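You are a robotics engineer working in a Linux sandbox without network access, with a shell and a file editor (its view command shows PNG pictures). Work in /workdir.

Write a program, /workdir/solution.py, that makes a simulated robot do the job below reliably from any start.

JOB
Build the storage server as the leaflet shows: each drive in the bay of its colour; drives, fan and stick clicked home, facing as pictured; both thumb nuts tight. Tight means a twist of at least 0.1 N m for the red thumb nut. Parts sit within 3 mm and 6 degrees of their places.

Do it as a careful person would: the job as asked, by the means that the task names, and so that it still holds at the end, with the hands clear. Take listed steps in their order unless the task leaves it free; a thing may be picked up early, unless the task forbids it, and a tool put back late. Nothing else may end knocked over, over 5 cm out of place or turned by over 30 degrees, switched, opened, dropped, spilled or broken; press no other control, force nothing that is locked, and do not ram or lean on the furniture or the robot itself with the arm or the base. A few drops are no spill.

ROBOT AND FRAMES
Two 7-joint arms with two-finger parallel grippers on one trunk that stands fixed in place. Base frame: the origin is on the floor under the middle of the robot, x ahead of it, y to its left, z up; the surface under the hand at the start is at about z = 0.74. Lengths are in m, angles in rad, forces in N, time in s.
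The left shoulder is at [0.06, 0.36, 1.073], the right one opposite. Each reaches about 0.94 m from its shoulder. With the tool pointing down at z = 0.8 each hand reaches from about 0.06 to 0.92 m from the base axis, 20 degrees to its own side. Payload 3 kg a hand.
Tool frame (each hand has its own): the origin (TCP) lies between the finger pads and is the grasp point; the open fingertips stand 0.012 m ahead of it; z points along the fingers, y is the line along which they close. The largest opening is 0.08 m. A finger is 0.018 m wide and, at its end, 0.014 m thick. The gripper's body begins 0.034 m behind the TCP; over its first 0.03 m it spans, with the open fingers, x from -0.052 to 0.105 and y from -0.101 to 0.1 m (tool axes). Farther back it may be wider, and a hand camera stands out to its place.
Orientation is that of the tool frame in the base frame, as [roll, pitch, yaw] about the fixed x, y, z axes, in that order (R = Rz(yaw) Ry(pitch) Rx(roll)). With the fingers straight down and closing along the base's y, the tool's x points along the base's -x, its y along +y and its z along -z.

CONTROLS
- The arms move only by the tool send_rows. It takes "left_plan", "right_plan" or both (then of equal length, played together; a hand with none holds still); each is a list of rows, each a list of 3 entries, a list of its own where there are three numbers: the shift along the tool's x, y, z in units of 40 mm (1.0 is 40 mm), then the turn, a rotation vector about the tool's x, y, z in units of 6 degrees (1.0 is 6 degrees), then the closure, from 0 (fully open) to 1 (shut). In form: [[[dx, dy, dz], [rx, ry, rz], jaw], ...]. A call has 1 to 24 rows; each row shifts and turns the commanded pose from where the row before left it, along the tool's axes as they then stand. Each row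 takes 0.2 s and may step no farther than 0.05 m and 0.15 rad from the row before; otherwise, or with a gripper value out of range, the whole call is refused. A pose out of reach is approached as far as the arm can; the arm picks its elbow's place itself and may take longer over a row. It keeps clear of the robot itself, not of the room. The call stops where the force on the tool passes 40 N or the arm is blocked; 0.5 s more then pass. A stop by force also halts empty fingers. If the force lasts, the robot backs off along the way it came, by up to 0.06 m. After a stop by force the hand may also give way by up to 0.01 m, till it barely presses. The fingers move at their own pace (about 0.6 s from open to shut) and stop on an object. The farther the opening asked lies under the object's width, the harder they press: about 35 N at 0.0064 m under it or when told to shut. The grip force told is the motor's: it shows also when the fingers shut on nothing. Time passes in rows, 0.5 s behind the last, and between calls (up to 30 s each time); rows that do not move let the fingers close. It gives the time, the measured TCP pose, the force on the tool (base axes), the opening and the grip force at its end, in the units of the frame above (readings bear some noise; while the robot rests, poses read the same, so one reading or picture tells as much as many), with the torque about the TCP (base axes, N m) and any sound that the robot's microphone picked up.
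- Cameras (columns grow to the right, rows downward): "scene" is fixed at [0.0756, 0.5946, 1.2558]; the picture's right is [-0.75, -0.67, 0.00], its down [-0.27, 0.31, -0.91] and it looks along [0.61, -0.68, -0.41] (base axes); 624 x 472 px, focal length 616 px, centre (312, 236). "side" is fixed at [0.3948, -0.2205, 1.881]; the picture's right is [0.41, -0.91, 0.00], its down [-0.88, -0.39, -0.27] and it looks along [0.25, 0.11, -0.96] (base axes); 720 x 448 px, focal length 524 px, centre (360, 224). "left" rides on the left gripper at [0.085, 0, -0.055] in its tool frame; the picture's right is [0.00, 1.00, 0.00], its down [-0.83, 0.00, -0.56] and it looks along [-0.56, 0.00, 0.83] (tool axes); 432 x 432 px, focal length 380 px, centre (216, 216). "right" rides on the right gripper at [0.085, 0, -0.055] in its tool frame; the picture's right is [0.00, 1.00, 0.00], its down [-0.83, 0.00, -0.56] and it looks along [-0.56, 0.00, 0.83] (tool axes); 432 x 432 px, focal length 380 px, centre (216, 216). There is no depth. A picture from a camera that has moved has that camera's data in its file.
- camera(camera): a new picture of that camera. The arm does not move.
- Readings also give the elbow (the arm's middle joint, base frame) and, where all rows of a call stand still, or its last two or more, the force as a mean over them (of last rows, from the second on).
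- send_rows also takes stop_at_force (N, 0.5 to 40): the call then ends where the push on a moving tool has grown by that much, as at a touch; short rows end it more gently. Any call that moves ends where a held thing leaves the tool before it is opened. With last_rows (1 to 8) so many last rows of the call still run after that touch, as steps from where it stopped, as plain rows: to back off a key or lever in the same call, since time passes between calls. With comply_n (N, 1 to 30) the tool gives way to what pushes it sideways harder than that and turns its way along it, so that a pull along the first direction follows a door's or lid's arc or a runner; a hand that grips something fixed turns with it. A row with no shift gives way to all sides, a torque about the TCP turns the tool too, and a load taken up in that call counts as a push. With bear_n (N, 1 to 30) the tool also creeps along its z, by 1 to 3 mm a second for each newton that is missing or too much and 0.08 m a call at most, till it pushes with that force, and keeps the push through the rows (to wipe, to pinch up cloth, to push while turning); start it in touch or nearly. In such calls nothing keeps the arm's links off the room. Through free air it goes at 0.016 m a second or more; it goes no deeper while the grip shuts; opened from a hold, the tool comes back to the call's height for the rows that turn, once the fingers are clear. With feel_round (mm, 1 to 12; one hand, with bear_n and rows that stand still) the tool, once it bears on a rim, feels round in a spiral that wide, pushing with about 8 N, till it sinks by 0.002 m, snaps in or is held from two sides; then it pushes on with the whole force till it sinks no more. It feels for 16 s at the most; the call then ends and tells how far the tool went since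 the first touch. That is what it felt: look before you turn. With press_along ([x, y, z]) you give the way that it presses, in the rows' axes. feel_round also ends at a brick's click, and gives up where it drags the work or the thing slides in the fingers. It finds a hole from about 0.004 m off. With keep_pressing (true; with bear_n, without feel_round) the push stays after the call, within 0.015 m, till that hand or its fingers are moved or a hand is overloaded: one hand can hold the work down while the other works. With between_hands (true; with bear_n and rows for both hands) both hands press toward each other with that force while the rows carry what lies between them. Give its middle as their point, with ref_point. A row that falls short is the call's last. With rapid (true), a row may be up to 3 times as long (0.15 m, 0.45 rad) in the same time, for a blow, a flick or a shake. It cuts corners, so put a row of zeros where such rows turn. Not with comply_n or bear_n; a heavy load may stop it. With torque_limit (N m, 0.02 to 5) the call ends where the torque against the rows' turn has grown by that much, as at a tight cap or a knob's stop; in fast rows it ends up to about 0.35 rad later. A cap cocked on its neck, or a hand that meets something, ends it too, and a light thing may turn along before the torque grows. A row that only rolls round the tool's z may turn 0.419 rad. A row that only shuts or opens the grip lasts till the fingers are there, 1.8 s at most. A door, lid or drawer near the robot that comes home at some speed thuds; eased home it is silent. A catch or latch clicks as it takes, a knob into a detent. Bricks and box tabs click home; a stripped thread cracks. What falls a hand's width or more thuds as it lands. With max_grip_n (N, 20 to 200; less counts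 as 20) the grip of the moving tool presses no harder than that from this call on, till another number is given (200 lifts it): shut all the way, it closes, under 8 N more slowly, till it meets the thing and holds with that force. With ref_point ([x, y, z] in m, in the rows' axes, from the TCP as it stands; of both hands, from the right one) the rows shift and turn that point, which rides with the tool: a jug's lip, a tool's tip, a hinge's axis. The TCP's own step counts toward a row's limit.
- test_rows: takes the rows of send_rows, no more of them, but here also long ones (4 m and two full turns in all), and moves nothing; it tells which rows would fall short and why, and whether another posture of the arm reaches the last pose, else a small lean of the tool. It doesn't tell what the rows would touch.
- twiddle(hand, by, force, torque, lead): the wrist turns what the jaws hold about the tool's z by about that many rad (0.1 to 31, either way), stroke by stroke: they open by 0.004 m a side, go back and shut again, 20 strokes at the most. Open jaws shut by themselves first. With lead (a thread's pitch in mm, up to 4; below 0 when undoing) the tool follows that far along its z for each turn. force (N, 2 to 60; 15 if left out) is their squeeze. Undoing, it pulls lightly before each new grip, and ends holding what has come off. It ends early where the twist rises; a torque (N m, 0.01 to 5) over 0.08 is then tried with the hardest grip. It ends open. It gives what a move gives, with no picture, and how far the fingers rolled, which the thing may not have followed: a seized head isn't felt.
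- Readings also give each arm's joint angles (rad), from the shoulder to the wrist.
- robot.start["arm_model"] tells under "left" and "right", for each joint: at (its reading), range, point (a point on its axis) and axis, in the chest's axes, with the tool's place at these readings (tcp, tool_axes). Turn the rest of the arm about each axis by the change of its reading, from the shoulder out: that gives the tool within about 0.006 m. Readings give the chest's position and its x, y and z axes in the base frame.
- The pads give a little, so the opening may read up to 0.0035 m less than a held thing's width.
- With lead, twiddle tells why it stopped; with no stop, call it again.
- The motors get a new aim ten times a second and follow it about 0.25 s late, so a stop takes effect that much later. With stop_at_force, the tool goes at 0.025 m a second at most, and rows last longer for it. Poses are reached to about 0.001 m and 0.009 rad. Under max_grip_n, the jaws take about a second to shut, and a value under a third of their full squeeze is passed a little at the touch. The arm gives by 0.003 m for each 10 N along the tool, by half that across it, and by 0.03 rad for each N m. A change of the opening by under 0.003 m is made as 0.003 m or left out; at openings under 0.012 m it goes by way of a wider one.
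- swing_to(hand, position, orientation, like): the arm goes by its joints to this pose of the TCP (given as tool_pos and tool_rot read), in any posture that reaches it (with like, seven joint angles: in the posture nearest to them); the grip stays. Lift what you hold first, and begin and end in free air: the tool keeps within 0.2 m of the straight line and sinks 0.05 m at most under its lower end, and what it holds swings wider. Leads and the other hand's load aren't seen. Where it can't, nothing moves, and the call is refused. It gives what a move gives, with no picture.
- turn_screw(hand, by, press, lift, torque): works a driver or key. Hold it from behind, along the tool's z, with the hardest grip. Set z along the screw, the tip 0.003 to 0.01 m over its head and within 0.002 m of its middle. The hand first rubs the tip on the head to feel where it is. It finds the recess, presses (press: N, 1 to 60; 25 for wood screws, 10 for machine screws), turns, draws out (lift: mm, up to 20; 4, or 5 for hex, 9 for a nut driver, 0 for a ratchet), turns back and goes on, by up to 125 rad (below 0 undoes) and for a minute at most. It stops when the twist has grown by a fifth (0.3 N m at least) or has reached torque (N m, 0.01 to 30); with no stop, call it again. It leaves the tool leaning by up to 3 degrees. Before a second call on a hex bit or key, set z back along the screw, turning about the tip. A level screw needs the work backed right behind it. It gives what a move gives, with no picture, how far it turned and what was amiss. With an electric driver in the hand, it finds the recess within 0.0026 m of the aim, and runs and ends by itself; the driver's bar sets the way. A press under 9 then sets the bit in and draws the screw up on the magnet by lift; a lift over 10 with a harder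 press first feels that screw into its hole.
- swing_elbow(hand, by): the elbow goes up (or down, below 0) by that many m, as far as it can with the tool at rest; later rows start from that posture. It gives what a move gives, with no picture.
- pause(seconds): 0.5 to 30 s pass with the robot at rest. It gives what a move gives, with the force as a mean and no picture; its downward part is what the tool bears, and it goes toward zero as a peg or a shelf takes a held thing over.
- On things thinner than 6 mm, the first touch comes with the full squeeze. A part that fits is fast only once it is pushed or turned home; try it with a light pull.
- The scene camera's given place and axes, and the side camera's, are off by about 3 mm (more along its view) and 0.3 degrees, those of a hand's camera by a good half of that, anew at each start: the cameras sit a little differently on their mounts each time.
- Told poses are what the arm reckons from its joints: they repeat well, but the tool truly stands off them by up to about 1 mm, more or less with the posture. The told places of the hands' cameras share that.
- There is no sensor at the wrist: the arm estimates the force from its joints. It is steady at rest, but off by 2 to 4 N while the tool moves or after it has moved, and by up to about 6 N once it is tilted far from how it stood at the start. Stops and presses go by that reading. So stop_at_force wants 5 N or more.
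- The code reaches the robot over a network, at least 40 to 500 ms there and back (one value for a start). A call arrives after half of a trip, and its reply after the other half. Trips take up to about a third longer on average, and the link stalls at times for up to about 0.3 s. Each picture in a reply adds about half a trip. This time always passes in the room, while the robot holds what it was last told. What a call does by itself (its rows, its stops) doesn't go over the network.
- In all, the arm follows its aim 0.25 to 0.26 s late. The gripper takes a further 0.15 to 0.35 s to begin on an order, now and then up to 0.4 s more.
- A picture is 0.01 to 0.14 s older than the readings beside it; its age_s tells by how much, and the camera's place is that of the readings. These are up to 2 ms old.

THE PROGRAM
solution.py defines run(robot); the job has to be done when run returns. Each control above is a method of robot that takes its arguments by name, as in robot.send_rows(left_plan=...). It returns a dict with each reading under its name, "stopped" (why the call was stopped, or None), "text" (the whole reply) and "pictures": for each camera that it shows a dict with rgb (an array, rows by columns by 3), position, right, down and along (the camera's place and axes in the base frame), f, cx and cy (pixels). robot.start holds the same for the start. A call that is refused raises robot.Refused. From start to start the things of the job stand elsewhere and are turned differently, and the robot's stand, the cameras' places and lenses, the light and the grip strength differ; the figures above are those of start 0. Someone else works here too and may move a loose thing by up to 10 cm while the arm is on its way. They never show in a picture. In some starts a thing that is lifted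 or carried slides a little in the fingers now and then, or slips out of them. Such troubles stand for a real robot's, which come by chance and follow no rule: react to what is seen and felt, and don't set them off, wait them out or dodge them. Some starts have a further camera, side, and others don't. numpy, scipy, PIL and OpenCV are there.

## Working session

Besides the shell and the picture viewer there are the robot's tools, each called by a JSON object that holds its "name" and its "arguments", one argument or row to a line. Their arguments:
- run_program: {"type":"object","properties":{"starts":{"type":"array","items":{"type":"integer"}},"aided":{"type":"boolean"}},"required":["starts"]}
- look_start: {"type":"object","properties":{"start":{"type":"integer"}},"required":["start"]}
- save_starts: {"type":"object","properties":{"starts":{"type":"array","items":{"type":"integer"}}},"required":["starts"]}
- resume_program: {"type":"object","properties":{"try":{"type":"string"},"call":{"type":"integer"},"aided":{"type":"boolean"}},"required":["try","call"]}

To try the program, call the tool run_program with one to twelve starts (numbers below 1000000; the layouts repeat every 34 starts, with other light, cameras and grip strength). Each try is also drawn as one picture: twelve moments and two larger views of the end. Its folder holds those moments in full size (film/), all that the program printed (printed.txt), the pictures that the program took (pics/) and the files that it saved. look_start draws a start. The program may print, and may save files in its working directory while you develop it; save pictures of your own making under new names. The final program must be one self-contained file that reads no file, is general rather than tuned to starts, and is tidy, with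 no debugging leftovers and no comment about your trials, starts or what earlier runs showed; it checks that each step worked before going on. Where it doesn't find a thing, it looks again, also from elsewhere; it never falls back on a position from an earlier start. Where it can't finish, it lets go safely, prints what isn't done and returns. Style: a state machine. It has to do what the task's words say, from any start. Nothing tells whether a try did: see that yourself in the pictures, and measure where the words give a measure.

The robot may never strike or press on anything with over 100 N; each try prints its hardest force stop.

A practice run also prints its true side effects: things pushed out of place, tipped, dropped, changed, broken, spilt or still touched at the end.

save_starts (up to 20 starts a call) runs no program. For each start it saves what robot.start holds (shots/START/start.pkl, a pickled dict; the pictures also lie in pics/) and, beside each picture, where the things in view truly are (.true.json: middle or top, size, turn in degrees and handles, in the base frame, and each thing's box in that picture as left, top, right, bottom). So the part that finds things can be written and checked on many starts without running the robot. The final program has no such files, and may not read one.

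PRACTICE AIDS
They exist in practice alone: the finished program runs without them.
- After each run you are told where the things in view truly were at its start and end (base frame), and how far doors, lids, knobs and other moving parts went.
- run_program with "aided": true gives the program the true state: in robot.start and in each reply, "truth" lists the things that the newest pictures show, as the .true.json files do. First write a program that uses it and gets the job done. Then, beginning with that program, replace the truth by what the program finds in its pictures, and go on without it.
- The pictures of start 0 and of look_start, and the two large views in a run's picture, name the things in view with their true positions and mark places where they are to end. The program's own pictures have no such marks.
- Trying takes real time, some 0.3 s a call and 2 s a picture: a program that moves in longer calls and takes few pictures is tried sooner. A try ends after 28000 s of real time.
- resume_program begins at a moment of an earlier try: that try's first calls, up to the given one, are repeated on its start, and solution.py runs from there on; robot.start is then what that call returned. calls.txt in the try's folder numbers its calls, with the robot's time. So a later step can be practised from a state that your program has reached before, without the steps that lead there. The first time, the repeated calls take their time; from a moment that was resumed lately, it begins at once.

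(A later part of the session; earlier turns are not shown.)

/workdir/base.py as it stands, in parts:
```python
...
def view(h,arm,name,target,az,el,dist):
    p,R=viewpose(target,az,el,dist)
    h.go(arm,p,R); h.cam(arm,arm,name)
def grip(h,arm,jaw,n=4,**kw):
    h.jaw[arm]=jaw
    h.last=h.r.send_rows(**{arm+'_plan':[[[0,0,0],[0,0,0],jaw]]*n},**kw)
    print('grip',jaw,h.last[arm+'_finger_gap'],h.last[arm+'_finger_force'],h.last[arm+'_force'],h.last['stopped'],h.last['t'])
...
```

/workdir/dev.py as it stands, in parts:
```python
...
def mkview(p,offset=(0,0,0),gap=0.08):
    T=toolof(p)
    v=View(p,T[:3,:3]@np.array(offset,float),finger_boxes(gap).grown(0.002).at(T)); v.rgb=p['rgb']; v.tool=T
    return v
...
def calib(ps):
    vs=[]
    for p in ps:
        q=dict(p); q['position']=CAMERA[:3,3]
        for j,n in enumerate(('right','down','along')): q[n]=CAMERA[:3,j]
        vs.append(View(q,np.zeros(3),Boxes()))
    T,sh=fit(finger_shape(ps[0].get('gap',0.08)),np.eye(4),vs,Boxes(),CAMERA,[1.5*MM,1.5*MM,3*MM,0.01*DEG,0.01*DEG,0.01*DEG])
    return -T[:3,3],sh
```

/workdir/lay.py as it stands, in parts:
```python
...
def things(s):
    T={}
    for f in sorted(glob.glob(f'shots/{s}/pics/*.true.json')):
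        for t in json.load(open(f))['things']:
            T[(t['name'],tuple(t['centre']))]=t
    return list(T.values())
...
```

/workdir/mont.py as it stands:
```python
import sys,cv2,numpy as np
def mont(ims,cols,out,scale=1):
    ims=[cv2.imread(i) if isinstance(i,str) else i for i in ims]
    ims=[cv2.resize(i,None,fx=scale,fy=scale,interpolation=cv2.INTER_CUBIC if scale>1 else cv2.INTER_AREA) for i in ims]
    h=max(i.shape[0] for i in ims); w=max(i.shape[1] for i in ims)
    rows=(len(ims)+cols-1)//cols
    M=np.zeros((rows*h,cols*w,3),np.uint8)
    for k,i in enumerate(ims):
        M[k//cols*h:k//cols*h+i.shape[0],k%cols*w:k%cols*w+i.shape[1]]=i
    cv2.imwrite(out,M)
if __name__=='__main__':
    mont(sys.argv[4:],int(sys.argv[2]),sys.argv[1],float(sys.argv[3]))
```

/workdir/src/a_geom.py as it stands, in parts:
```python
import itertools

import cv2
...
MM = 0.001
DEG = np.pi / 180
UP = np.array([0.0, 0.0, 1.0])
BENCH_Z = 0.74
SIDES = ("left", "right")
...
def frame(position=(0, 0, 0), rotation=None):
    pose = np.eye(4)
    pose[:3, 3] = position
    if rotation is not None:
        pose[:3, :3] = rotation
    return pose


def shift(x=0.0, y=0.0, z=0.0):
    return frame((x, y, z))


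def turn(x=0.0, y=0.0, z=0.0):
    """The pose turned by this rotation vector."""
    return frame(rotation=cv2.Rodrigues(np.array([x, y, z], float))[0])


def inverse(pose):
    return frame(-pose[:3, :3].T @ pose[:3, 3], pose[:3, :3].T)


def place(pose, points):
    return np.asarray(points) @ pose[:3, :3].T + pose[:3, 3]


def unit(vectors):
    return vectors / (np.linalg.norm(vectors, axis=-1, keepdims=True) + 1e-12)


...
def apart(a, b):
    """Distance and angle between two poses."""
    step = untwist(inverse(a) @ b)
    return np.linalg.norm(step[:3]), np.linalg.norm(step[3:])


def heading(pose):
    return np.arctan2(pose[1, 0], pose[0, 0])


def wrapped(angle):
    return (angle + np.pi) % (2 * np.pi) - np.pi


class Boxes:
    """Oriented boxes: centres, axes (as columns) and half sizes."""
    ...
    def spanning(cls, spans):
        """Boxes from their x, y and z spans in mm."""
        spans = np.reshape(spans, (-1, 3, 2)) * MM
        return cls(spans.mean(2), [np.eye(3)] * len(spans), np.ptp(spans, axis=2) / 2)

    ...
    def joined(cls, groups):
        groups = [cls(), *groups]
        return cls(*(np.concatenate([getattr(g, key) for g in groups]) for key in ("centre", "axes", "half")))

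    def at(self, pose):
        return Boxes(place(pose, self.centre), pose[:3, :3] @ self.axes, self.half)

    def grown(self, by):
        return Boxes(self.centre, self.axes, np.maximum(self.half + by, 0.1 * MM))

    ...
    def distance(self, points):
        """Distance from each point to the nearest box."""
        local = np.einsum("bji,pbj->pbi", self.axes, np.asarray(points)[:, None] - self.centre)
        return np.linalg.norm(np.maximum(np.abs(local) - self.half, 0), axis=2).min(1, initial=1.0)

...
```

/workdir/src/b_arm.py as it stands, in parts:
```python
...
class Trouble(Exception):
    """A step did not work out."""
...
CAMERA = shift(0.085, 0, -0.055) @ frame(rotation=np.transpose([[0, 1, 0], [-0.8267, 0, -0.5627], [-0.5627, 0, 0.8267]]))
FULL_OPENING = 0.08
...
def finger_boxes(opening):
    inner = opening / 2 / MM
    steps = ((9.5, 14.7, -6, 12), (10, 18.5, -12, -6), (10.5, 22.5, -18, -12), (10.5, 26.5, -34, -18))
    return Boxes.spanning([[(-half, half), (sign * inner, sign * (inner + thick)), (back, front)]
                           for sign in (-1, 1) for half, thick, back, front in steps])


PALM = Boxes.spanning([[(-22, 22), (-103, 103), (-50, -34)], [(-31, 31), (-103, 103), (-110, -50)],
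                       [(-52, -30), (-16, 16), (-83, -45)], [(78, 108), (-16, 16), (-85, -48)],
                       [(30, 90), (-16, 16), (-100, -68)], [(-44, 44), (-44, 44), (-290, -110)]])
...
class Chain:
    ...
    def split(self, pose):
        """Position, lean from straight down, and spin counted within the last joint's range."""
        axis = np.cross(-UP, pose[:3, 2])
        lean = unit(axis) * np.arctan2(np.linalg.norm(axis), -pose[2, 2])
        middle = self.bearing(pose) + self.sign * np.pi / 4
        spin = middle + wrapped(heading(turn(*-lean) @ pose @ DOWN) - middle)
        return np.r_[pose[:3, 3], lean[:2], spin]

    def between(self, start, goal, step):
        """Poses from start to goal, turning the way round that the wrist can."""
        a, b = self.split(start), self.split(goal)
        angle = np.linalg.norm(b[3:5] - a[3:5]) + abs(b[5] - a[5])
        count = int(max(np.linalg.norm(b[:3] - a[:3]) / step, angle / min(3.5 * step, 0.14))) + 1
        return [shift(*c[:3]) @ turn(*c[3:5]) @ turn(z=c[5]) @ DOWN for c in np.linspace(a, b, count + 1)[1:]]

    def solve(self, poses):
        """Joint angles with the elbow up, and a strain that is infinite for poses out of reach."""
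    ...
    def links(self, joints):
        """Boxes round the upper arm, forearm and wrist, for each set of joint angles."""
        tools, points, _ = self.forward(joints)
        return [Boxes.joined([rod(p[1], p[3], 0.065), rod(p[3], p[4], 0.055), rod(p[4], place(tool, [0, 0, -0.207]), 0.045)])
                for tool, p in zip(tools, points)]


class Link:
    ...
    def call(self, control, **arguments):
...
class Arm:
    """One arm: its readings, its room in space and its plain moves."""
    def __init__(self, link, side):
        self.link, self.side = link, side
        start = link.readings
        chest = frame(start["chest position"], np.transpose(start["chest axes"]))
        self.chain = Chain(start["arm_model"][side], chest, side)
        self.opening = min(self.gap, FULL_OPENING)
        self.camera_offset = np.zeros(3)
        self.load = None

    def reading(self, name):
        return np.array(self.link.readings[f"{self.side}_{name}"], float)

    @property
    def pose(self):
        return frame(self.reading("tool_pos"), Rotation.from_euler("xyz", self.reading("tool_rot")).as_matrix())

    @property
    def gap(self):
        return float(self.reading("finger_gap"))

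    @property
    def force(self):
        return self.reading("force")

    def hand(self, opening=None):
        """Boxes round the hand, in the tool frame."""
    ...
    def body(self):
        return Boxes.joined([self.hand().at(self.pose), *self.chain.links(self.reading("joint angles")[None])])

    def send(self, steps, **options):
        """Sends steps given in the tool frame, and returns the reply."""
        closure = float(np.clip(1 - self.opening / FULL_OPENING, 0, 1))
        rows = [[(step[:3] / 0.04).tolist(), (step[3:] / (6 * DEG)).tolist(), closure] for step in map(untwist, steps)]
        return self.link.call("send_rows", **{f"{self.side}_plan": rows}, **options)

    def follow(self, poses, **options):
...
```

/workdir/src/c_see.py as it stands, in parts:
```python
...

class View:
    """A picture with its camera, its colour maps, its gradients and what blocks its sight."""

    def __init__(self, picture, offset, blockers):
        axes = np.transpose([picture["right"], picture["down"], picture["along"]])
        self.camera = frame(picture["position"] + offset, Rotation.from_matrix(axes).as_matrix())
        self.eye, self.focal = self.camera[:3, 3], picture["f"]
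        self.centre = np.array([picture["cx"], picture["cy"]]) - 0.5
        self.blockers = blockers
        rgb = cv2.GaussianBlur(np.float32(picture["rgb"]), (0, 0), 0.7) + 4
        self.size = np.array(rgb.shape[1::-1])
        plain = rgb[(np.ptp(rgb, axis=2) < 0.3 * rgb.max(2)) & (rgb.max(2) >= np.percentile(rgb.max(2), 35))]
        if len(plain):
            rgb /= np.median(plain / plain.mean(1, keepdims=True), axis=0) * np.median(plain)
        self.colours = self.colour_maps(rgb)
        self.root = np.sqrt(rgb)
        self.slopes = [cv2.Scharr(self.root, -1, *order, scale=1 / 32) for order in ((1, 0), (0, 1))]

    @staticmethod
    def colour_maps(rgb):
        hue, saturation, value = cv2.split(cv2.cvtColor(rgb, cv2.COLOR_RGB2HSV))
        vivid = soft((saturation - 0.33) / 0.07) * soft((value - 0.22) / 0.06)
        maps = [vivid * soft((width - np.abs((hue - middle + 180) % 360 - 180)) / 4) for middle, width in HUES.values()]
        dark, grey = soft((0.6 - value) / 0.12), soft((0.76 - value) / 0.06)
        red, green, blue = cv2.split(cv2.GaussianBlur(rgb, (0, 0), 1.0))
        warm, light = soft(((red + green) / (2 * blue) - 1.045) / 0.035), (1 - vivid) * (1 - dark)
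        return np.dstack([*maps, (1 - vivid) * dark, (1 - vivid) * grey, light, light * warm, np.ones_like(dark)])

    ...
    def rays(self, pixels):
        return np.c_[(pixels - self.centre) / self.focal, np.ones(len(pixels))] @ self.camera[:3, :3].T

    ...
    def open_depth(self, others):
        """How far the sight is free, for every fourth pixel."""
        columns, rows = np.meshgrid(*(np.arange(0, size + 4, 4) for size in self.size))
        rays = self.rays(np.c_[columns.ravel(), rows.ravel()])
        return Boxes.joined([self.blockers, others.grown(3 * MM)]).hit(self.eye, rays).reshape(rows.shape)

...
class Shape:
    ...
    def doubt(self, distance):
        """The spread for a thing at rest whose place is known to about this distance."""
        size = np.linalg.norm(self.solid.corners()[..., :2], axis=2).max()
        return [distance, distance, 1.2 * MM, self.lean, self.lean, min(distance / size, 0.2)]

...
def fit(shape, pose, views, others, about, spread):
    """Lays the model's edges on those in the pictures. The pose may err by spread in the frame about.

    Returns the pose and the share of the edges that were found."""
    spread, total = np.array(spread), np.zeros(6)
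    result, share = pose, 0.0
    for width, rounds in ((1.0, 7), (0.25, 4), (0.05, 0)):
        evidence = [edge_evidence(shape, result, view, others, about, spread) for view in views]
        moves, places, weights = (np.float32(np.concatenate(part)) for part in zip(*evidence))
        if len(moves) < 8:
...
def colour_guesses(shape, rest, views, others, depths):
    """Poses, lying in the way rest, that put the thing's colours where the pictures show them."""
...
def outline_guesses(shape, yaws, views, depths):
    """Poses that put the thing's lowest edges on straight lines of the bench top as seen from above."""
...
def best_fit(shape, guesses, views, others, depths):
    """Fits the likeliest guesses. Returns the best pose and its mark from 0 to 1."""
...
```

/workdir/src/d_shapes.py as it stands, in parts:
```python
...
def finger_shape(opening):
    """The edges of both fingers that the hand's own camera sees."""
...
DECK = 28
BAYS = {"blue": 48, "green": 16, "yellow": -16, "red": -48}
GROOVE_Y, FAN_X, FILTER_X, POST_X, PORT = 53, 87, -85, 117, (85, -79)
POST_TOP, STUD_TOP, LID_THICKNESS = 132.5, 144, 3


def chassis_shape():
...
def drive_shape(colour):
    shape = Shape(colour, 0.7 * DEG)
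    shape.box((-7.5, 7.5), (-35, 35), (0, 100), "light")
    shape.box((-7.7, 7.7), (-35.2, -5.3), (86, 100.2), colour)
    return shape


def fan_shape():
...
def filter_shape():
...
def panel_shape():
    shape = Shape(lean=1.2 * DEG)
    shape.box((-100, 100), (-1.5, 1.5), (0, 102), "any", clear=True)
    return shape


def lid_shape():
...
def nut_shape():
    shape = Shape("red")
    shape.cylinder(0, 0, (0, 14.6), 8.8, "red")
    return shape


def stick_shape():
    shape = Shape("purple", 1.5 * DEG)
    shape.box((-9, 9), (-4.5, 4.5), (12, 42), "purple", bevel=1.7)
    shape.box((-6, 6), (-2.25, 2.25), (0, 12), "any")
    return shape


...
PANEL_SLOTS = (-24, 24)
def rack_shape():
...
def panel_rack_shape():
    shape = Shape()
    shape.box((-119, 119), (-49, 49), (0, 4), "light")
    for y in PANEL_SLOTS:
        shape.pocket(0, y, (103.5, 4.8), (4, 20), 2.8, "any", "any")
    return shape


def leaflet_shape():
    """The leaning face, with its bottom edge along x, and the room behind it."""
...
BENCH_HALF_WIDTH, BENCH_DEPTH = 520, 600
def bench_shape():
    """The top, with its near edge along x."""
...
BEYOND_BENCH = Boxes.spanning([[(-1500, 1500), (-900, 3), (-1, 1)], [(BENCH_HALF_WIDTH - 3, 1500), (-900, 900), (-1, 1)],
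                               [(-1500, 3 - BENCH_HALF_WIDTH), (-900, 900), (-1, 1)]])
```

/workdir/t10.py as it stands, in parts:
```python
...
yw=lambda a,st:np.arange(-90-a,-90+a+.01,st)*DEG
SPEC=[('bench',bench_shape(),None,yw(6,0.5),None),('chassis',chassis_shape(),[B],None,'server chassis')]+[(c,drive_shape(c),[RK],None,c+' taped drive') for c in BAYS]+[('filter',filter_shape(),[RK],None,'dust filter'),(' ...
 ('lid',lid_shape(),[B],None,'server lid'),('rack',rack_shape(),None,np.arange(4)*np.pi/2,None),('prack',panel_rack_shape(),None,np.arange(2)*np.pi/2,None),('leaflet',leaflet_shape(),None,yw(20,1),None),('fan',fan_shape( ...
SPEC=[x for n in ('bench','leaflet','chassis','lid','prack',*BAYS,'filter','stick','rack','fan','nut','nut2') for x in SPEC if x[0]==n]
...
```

View /workdir/tmp/a.png

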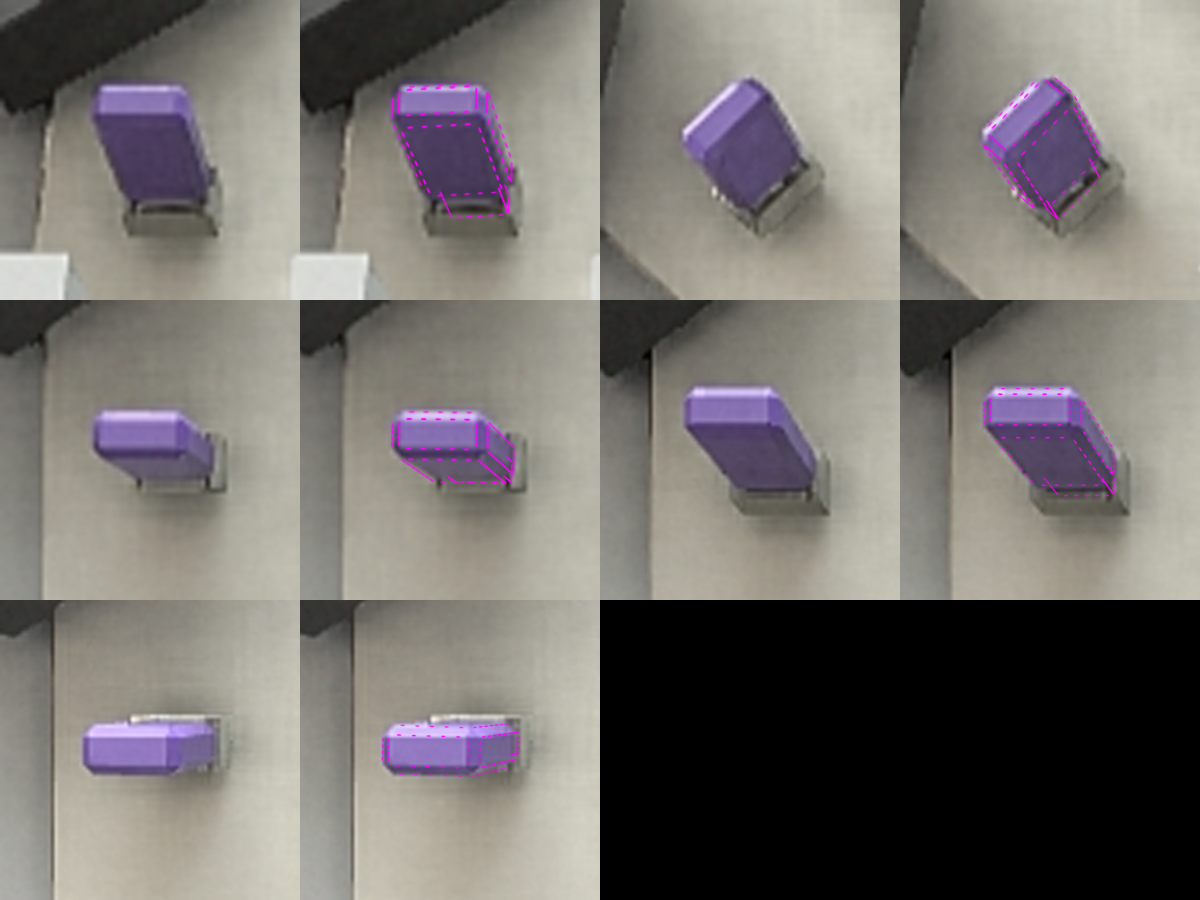

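```bash
cd /workdir && cat > src/e_world.py <<'EOF'


# ---------------------------------------------------------------- how the things lie and are held

class Grip:
    """The tool's pose in a thing's frame, with the width between the jaws."""

    def __init__(self, pose, width, cost=0.0):
        self.pose, self.width, self.cost = pose, width, cost
        self.wedged = width > FULL_OPENING - MM
        self.release = min(max(width + 5 * MM, 13 * MM), FULL_OPENING) if width else 0.0


def pinches(points, closing, approach, width, tilts, cost=0.0):
    """Grips at points in mm. They close along one direction and come along another, tilted about the first."""
    grips = []
    for point, tilt, sign in itertools.product(points, tilts, (1, -1)):
        y = sign * np.array(closing, float)
        z = place(turn(*np.multiply(closing, tilt * DEG)), approach)
        grips.append(Grip(frame(np.multiply(point, MM), np.transpose([np.cross(y, z), y, z])), width * MM, cost + abs(tilt) / 40))
    return grips


def lying(shape, up, height=0.0):
    """The pose at the base's axis in which the thing rests on the bench with this direction of its own upward."""
    side = np.cross(up, UP)
    tipped = turn(*(side * np.pi / 2 if side.any() else [np.pi * (up[2] < 0), 0, 0]))
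    corners = shape.solid.at(tipped).corners().reshape(-1, 3)
    middle = (corners.min(0) + corners.max(0)) / 2
    return shift(-middle[0], -middle[1], BENCH_Z + height - corners[:, 2].min()) @ tipped


X, Y = np.eye(3)[:2]
PLATE = 4 * MM
FACING = -90 * DEG
HALF_TURN = [np.eye(4), turn(z=np.pi)]
ANY_TURN = [turn(z=k * 30 * DEG) for k in range(12)]
FAN_TURNS = [shift(z=0.04) @ turn(x=k * np.pi / 2) @ shift(z=-0.04) for k in range(4)]
TILTS = (0, 15, -15, 30, -30, 45, -45)


class Thing:
    """A thing on the bench. Its pose is kept relative to its carrier: a hand, the chassis or nothing."""

    def __init__(self, name, shape, rests=(), yaws=(), alike=(np.eye(4),), grips=(), presses=(), sure=0.6):
        self.name, self.shape, self.yaws, self.alike, self.sure = name, shape, yaws, alike, sure
        self.rests = [lying(shape, *rest) for rest in rests]
        self.grips = [grip for grip in grips if self.takes(grip)]
        self.presses = presses
        self.carrier, self.local, self.lost = None, turn(z=FACING), True

    def takes(self, grip):
        """Whether the hand is clear of the thing itself in this grip."""
        solid = self.shape.solid.at(inverse(grip.pose))
        return PALM.gap(solid) > 3 * MM and finger_boxes(grip.width + 5 * MM).gap(solid) > MM

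    @property
    def pose(self):
        return self.local if self.carrier is None else self.carrier.pose @ self.local

    @property
    def solid(self):
        return self.shape.solid.at(self.pose)

    def put(self, pose, carrier=None):
        self.carrier, self.lost = carrier, False
        self.local = pose if carrier is None else inverse(carrier.pose) @ pose


def make_fixtures():
    quarters = FACING + np.arange(4) * np.pi / 2
    return [Thing("bench", bench_shape(), yaws=FACING + np.arange(-6, 6.1, 0.5) * DEG),
            Thing("leaflet", leaflet_shape(), yaws=FACING + np.arange(-25, 26) * DEG, sure=0.5),
            Thing("rack", rack_shape(), yaws=quarters, sure=0.55),
            Thing("panel rack", panel_rack_shape(), yaws=quarters[:2], alike=HALF_TURN)]


def make_chassis():
    return Thing("chassis", chassis_shape(), [(UP,)], grips=[
        grip for x in BAYS.values() for grip in pinches([(x, 0, 58)], Y, -UP, 77.2, TILTS[:5], abs(x) / 60)], sure=0.55)


def make_drive(colour):
    return Thing(f"{colour} drive", drive_shape(colour), [(UP, PLATE), (X,), (-X,), (UP,), (Y,), (-Y,)],
                 grips=pinches([(0, 0, 86)], Y, -UP, 70, TILTS),
                 presses=pinches([(0, 0, 112)], Y, -UP, 0, TILTS[:5]))


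def make_fan():
    wedges = pinches([(8, 0, 40)], Y, -X, 80, TILTS[:5], cost=1)
    corners = pinches([(0, 33, 73)], X, -UP, 25, (-45, -60, -75)) + pinches([(0, -33, 73)], X, -UP, 25, (45, 60, 75))
    return Thing("fan", fan_shape(), [(X,), (UP, PLATE), (UP,), (-X,)], alike=FAN_TURNS, sure=0.65,
                 grips=[Grip(spin @ grip.pose, grip.width, grip.cost) for spin in FAN_TURNS for grip in wedges + corners],
                 presses=[Grip(spin @ grip.pose, 0, grip.cost) for spin in FAN_TURNS for grip in pinches([(0, 0, 92)], Y, -UP, 0, [0])])


def make_filter():
    return Thing("dust filter", filter_shape(), [(UP, PLATE), (X,)], alike=HALF_TURN,
                 grips=pinches([(0, 24, 90), (0, -24, 90)], X, -UP, 6, TILTS))


def make_panel():
    return Thing("side panel", panel_shape(), [(Y,)], alike=HALF_TURN, sure=0.3,
                 grips=pinches([(72, 0, 96), (-72, 0, 96)], Y, -UP, 3, TILTS[:5]))


def make_lid():
    return Thing("lid", lid_shape(), [(UP,)], alike=HALF_TURN, grips=pinches([(0, 0, 22)], Y, -UP, 16, TILTS))


def make_nut():
    grips = pinches([(0, 0, 13.5)], Y, -UP, 17.6, [0]) + pinches([(0, 0, 17)], Y, -UP, 17.6, TILTS[3:5], cost=1)
    return Thing("thumb nut", nut_shape(), [(UP,), (X,)], alike=ANY_TURN, sure=0.7,
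                 grips=[Grip(spin @ grip.pose, grip.width, grip.cost) for spin in ANY_TURN[:6] for grip in grips])


def make_stick():
    return Thing("boot stick", stick_shape(), [(UP, PLATE), (Y,), (X,)], alike=HALF_TURN, sure=0.38,
                 grips=pinches([(0, 0, 35)], X, -UP, 18, (0, 20, -20, 42, -42, 50, -50)),
                 presses=pinches([(0, -10, 57)], X, -UP, 0, (42, 50)) + pinches([(0, 10, 57)], X, -UP, 0, (-42, -50)))


# ---------------------------------------------------------------- what is known of the bench

class World:
    """Both arms and all things, kept up to date from the hands' cameras."""

    def __init__(self, link):
        self.link = link
        self.arms = [Arm(link, side) for side in SIDES]
        self.bench, self.leaflet, self.rack, self.panel_rack = self.fixtures = make_fixtures()
        self.chassis, self.fan, self.filter, self.lid, self.stick = make_chassis(), make_fan(), make_filter(), make_lid(), make_stick()
        self.drives = [make_drive(colour) for colour in BAYS]
        self.panels, self.nuts = [make_panel(), make_panel()], [make_nut(), make_nut()]
        self.things = [self.bench, self.leaflet, self.chassis, self.lid, self.panel_rack, *self.drives, self.filter, self.stick,
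                       self.rack, *self.panels, self.fan, *self.nuts]

    def other(self, arm):
        return self.arms[arm is self.arms[0]]

    def load(self, arm):
        return next((thing for thing in self.things if thing.carrier is arm), None)

    def known(self, without):
        return [thing for thing in self.things if not thing.lost and thing not in without]

    def solids(self, *without):
        return Boxes.joined(thing.solid for thing in self.known(without))

    def opaques(self, *without):
        beyond = [] if self.bench.lost or self.bench in without else [BEYOND_BENCH.at(self.bench.pose)]
        return Boxes.joined(beyond + [thing.shape.opaque.at(thing.pose) for thing in self.known(without)])

    def picture(self, arm):
        picture = self.link.call("camera", camera=arm.side)["pictures"][arm.side]
        arm.exact = camera_pose(picture) @ inverse(CAMERA)
        if arm.camera_offset is None:
            fingers = View(picture["rgb"], picture, CAMERA, Boxes())
            found, _ = fit(finger_shape(arm.gap), np.eye(4), [fingers], Boxes(), CAMERA, [1.5 * MM, 1.5 * MM, 3 * MM] + [0.01 * DEG] * 3)
            arm.camera_offset = shift(*-found[:3, 3])
        blockers = Boxes.joined([finger_boxes(arm.gap).grown(MM).at(arm.pose), self.other(arm).body()])
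        return View(picture["rgb"], picture, arm.pose @ arm.camera_offset @ CAMERA, blockers)

    def guesses(self, thing, views, others, depths):
        """Groups of poses at which to look for the thing, the likeliest first."""
        if not thing.lost:
            yield [thing.pose]
        if len(thing.yaws):
            yield outline_guesses(thing.shape, thing.yaws, views, depths)
        if thing in self.panels and not self.panel_rack.lost:
            yield [self.panel_rack.pose @ shift(0, y * MM, PLATE) for y in PANEL_SLOTS]
        for rest in thing.rests if thing.shape.colour != "any" else ():
            yield colour_guesses(thing.shape, rest, views, others, depths)

    def locate(self, thing, views):
        """Finds the thing in the pictures, where it was or anywhere else. Returns whether it did."""
        others = self.opaques(thing)
        depths = [view.open_depth(others) for view in views]
        taken = Boxes.joined(rival.solid for rival in self.known([thing, *self.fixtures]))
        for guesses in self.guesses(thing, views, others, depths):
            guesses = [pose for pose in guesses if taken.distance([thing.shape.middle(pose)[:3, 3]])[0] > 0]
            pose, mark = best_fit(thing.shape, guesses, views, others, depths)
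            if mark > thing.sure:
                thing.put(min((pose @ spin for spin in thing.alike), key=lambda like: apart(like, thing.pose)[1]))
                return True
        thing.lost = True
        return False

    def refine(self, thing, views, distance=1.5 * MM):
        """Corrects a resting thing's pose by a little. Returns the share of its edges that were found."""
        shape = thing.shape
        pose, share = fit(shape, thing.pose, views, self.opaques(thing), shape.middle(thing.pose), shape.doubt(distance))
        thing.put(pose, thing.carrier)
        return share

    def gauge(self, thing, views):
        """Measures how a thing sits in the hand. Returns the share of its edges that were found."""
        arm, others = thing.carrier, self.opaques(thing)
        tries = [fit(thing.shape, thing.pose, views, others, arm.pose, [slide, 0.4 * MM, slide, 0.3 * DEG, swivel, 0.5 * DEG])
                 for slide, swivel in ((1.5 * MM, 1.5 * DEG), (6 * MM, 8 * DEG))]
        pose, share = tries[tries[1][1] > tries[0][1] + 0.04]
        thing.put(pose, arm)
        return share
EOF
cat > src/f_plan.py <<'EOF'


# ---------------------------------------------------------------- planning

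SAFE_Z = BENCH_Z + 0.175
Hold = namedtuple("Hold", "cost arm grip")
Carry = namedtuple("Carry", "first second meeting goal")


def raised(pose, by):
    return shift(z=by) @ pose


def lowest(boxes):
    return boxes.corners()[..., 2].min()


def above(pose, boxes, height=SAFE_Z):
    """The pose, lifted until the boxes that ride with it are above this height."""
    return raised(pose, max(height - lowest(boxes.at(pose)), 0))


def cheapest(holds):
    return sorted(holds, key=lambda hold: hold.cost)


class Planner:
    """Chooses hands, grips, places and paths that are in reach and touch nothing."""

    def __init__(self, world):
        self.world = world

    def riding(self, arm):
        """Boxes round the hand and its load, in the tool frame."""
        load = self.world.load(arm)
        return Boxes.joined([arm.hand(), *([load.shape.solid.at(load.local)] if load else [])])

    def room(self, arm, poses):
        """The least gap that the arm leaves on its way through these poses; below 0 if it can't go there."""
        joints, strain = arm.chain.solve(poses)
        if not np.isfinite(strain).all():
            return -1.0
        world, riding = self.world, self.riding(arm)
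        obstacles = Boxes.joined([world.solids(world.load(arm)), world.other(arm).body()])
        return min(Boxes.joined([riding.at(pose), links]).gap(obstacles) for pose, links in zip(poses, arm.chain.links(joints)))

    def route(self, arm, goal):
        """Poses that lead to the goal over the tops of the things."""
        riding, routes = self.riding(arm), []
        for height, pull in ((0, 0), (0.04, 0), (0.04, 0.08), (0.12, 0.08), (0.12, 0.2)):
            ends = [above(end, riding, SAFE_Z + height) for end in (arm.pose, goal)]
            ends = [shift(*pull * unit((arm.chain.points[0] - end[:3, 3]) * [1, 1, 0])) @ end for end in ends]
            corners = [arm.pose, *ends, goal]
            poses = [pose for a, b in zip(corners, corners[1:]) if max(apart(a, b)) > 1e-4 for pose in arm.chain.between(a, b, 0.03)]
            routes.append((self.room(arm, poses or [goal]), poses))
            if routes[-1][0] > 15 * MM:
                break
        gap, poses = max(routes, key=lambda route: route[0])
        if gap < 3 * MM:
            raise Trouble(f"the {arm.side} hand has no free way")
        return poses

    def holds(self, thing, pose, holds):
        """Those holds that work on the thing at this pose, coming from above, with their costs added."""
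        obstacles, usable = self.world.solids(thing), []
        for arm in self.world.arms:
            own = [hold for hold in holds if hold.arm is arm]
            if not own:
                continue
            tools = [pose @ hold.grip.pose for hold in own]
            over = SAFE_Z - lowest(thing.shape.solid.at(pose))
            strains = arm.chain.solve(tools + [raised(tool, over) for tool in tools])[1].reshape(2, -1).max(0)
            for hold, tool, strain in zip(own, tools, strains):
                if np.isfinite(strain) and tool[2, 2] < 0.1:
                    hand = arm.hand(hold.grip.release).at(tool)
                    gap = Boxes.joined(hand.at(shift(z=z)) for z in (0, 0.02, 0.045, 0.07, 0.1, 0.13)).gap(obstacles)
                    if gap > MM:
                        usable.append(hold._replace(cost=hold.cost + strain + np.exp(-gap / (4 * MM))))
        return cheapest(usable)

    def every_hold(self, grips):
        return [Hold(grip.cost, arm, grip) for arm in self.world.arms for grip in grips]

    def meeting(self, thing, giver, taker):
        """A pose of the thing in the air at which one hand can take it from the other, if there is one."""
        a, b = giver.grip.pose, taker.grip.pose
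        taking = Boxes.joined(taker.arm.hand(taker.grip.width + 12 * MM).at(b @ shift(z=-back)) for back in (0, 0.03, 0.06))
        if a[:3, 2] @ b[:3, 2] > 0.7 or taking.gap(giver.arm.hand(giver.grip.release).at(a)) < 4 * MM:
            return None
        down, across = unit(a[:3, 2] + b[:3, 2]), unit(a[:3, 2] - b[:3, 2]) * giver.arm.chain.sign
        level = frame(rotation=[np.cross(down, across), across, -down]) @ shift(*-(a[:3, 3] + b[:3, 3]) / 2)
        poses = [shift(x, 0, SAFE_Z + 0.08) @ turn(z=yaw * DEG) @ turn(y=pitch * DEG) @ level
                 for x in (0.55, 0.65) for yaw in (0, 25, -25) for pitch in (0, -25)]
        (joints_a, strain_a), (joints_b, strain_b) = (hold.arm.chain.solve([pose @ hold.grip.pose for pose in poses]) for hold in (giver, taker))
        best = np.argmin(strain_a + strain_b)
        if strain_a[best] + strain_b[best] < 1.5:
            if giver.arm.chain.links(joints_a[[best]])[0].gap(taker.arm.chain.links(joints_b[[best]])[0]) > 0.03:
                return poses[best]
        return None

    def carry(self, thing, starts, goals, grips=None):
        """The best way to bring the thing from one of these holds to one of these poses, if there is one."""
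        direct = [Carry(hold, None, None, goal) for goal in goals
                  for hold in self.holds(thing, goal, [hold for hold in starts if not hold.grip.wedged])[:1]]
        if direct:
            return min(direct, key=lambda carry: carry.first.cost)
        takers = self.every_hold(grip for grip in thing.grips if not grip.wedged)
        ends = [(hold, goal) for goal in goals for hold in self.holds(thing, goal, takers)]
        pairs = [(giver, *end) for giver in starts for end in ends if giver.arm is not end[0].arm]
        for giver, taker, goal in sorted(pairs, key=lambda pair: pair[0].cost + pair[1].cost)[:150]:
            meeting = self.meeting(thing, giver, taker)
            if meeting is not None:
                return Carry(giver, taker, meeting, goal)
        return None

    def free_spots(self, thing, near, keep_out):
        """Places on the bench with room round them, those near a point first."""
        world = self.world
        radius = np.linalg.norm(thing.shape.solid.at(thing.rests[0]).corners()[..., :2], axis=2).max()
        width = BENCH_HALF_WIDTH * MM - radius - 0.02
        grid = itertools.product(np.arange(-width, width, 0.02), np.arange(radius + 0.02, 0.36, 0.02), [2 * MM])
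        spots = place(world.bench.pose, list(grid))
        room = Boxes.joined([world.solids(thing, world.bench), keep_out]).distance(spots) - radius
        spots, room = spots[room > 0.02], room[room > 0.02]
        spots = spots[np.argsort(np.linalg.norm(spots - near, axis=1) - 4 * np.minimum(room, 0.06))]
        while len(spots):
            yield spots[0]
            spots = spots[np.linalg.norm(spots - spots[0], axis=1) > 0.07]

    def relay(self, thing, starts, goals, keep_out):
        """A carry to a free place on the bench from which the thing can go on to one of the goals."""
        upright = lying(thing.shape, UP)
        for spot in itertools.islice(self.free_spots(thing, goals[0][:3, 3], keep_out), 12):
            for yaw in FACING + np.arange(4) * np.pi / 2:
                poses = [shift(*spot[:2]) @ turn(z=yaw) @ upright @ spin for spin in thing.alike]
                onward = self.holds(thing, poses[0], self.every_hold(grip for grip in thing.grips if not grip.wedged))
                carry = onward and self.carry(thing, starts, poses)
                if carry and self.carry(thing, onward, goals):
                    return carry
        return None

    def stand(self):
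        """Where the chassis is worked on: facing the robot, at the bench's near edge, midway between the racks."""
        world = self.world
        ends = np.sort([[pick(place(inverse(world.bench.pose), rack.solid.corners())[..., 0]) for pick in (np.min, np.max)]
                        for rack in (world.rack, world.panel_rack)], axis=None)
        return world.bench.pose @ shift(ends[1:3].mean(), 0.105)

    def slide_paths(self):
        """Ways to slide the chassis to its stand, as poses."""
        start, stand = self.world.chassis.pose, self.stand()
        a, b = np.r_[start[:2, 3], heading(start)], np.r_[stand[:2, 3], 0]
        short = wrapped(heading(stand) - a[2])
        for angle in [short] + [short - np.sign(short) * 2 * np.pi] * int(abs(short) > 2.5):
            b[2] = a[2] + angle
            spots = [a[:2]] + [b[:2] + (x, y) for x in (0, 0.03, 0.06, 0.09) for y in (0, -0.015, 0.015)]
            for corners in [[a, b]] + [[a, np.r_[spot, a[2]], np.r_[spot, b[2]], b] for spot in spots]:
                steps = [step for p, q in zip(corners, corners[1:])
                         for step in np.linspace(p, q, int(np.linalg.norm((q - p) * [1, 1, 0.15]) / 0.008) + 2)[1:]]
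                yield [start] + [shift(x, y, start[2, 3]) @ turn(z=yaw) for x, y, yaw in steps]

    def slide_path(self):
        """The way with the least in it: its poses, the loose things to move aside, and the room it sweeps."""
        world, ways = self.world, []
        for poses in self.slide_paths():
            swept = Boxes.joined(CHASSIS_BASE.at(pose) for pose in poses)
            blockers, cost = [], 0.002 * len(poses)
            for thing in world.known([world.bench, world.chassis]):
                gap = swept.gap(thing.solid)
                crowded = thing in (world.fan, *world.nuts) and CHASSIS_BASE.at(poses[-1]).gap(thing.solid) < 0.025
                if thing.carrier is None and (crowded or gap < min(8 * MM, CHASSIS_BASE.at(poses[0]).gap(thing.solid) - 2 * MM)):
                    blockers.append(thing)
                    cost += 1 if thing in world.nuts else 3 if thing in (world.fan, world.lid) else 100
                cost += 0.2 * np.exp(-max(gap, 0) / 0.01)
            ways.append((cost, poses, blockers, swept))
        cost, *way = min(ways, key=lambda way: way[0])
        if cost > 100:
            raise Trouble("the chassis has no free way to its stand")
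        return way

    def slide_hold(self, poses):
        """The hold that takes the chassis farthest along its way, and the poses that far."""
        chassis, tries = self.world.chassis, []
        obstacles = self.world.solids(chassis)
        for hold in self.holds(chassis, poses[0], self.every_hold(chassis.grips)):
            chain, hand = hold.arm.chain, hold.arm.hand(FULL_OPENING)
            tools = [pose @ hold.grip.pose for pose in poses]
            strain = chain.solve(tools)[1]
            strain[1:][np.abs(np.diff([chain.split(tool)[5] for tool in tools])) > 1] = np.inf
            count = len(list(itertools.takewhile(lambda k: strain[k] < 1.2 and hand.at(tools[k]).gap(obstacles) > 4 * MM, range(len(tools)))))
            if count > 1:
                tries.append((-count, hold.cost + strain[:count].max(), hold))
        if not tries:
            raise Trouble("the chassis is out of reach")
        count, _, hold = min(tries, key=lambda entry: entry[:2])
        return hold, poses[:-count]

    def entry(self, thing, goal):
        """How far over the goal the thing is still clear of everything."""
        obstacles = self.world.solids(thing)
        lifts = np.arange(0, 0.18, 2 * MM)
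        return next((lift for lift in lifts if thing.shape.solid.at(raised(goal, lift)).gap(obstacles) > 4 * MM), lifts[-1])
EOF
python - <<'EOF'
s=open('src/a_geom.py').read()
s=s.replace('import itertools\n','import enum\nimport itertools\nfrom collections import namedtuple\n')
open('src/a_geom.py','w').write(s)
s=open('src/b_arm.py').read()
s=s.replace('''        self.camera_offset = np.zeros(3)
        self.load = None
''','''        self.camera_offset = None
        self.exact = None
''')
s=s.replace('''    def pose(self):
        return frame(''','''    def pose(self):
        """The tool's pose: as the newest picture tells it, which is the finer measure, until the arm moves."""
        if self.exact is not None:
            return self.exact
        return frame(''')
s=s.replace('''        return self.link.call("send_rows", **{f"{self.side}_plan": rows}, **options)
''','''        self.exact = None
        return self.link.call("send_rows", **{f"{self.side}_plan": rows}, **options)
''')
open('src/b_arm.py','w').write(s)
s=open('src/c_see.py').read()
s=s.replace('''class View:''','''def camera_pose(picture):
    axes = np.transpose([picture["right"], picture["down"], picture["along"]])
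    return frame(picture["position"], Rotation.from_matrix(axes).as_matrix())


class View:''')
s=s.replace('''    def __init__(self, picture, offset, blockers):
        axes = np.transpose([picture["right"], picture["down"], picture["along"]])
        self.camera = frame(picture["position"] + offset, Rotation.from_matrix(axes).as_matrix())
        self.eye, self.focal = self.camera[:3, 3], picture["f"]
''','''    def __init__(self, picture, camera, blockers):
        self.camera, self.focal = camera, picture["f"]
''')
s=s.replace('''    @staticmethod
    def colour_maps''','''    @property
    def eye(self):
        return self.camera[:3, 3]

    @staticmethod
    def colour_maps''')
s=s.replace('''np.ones(len(pixels))] @ self.camera''','''np.ones(len(pixels))] @ self.camera''')
open('src/c_see.py','w').write(s)
s=open('src/e_world.py').read()
s=s.replace('View(picture["rgb"], picture, ','View(picture, ')
open('src/e_world.py','w').write(s)
s=open('src/d_shapes.py').read()
s=s.replace('''POST_TOP, STUD_TOP, LID_THICKNESS = 132.5, 144, 3
''','''POST_TOP, STUD_TOP, LID_THICKNESS = 132.5, 144, 3
CHASSIS_BASE = Boxes.spanning([(-129, 129), (-93, 65), (0, DECK)])
''')
open('src/d_shapes.py','w').write(s)
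s=open('dev.py').read()
s=s.replace("v=View(p,T[:3,:3]@np.array(offset,float),finger_boxes","v=View(p,T@shift(*offset)@CAMERA,finger_boxes").replace("vs.append(View(q,np.zeros(3),Boxes()))","vs.append(View(q,CAMERA,Boxes()))")
open('dev.py','w').write(s)
EOF
```

```text
(no output)
```

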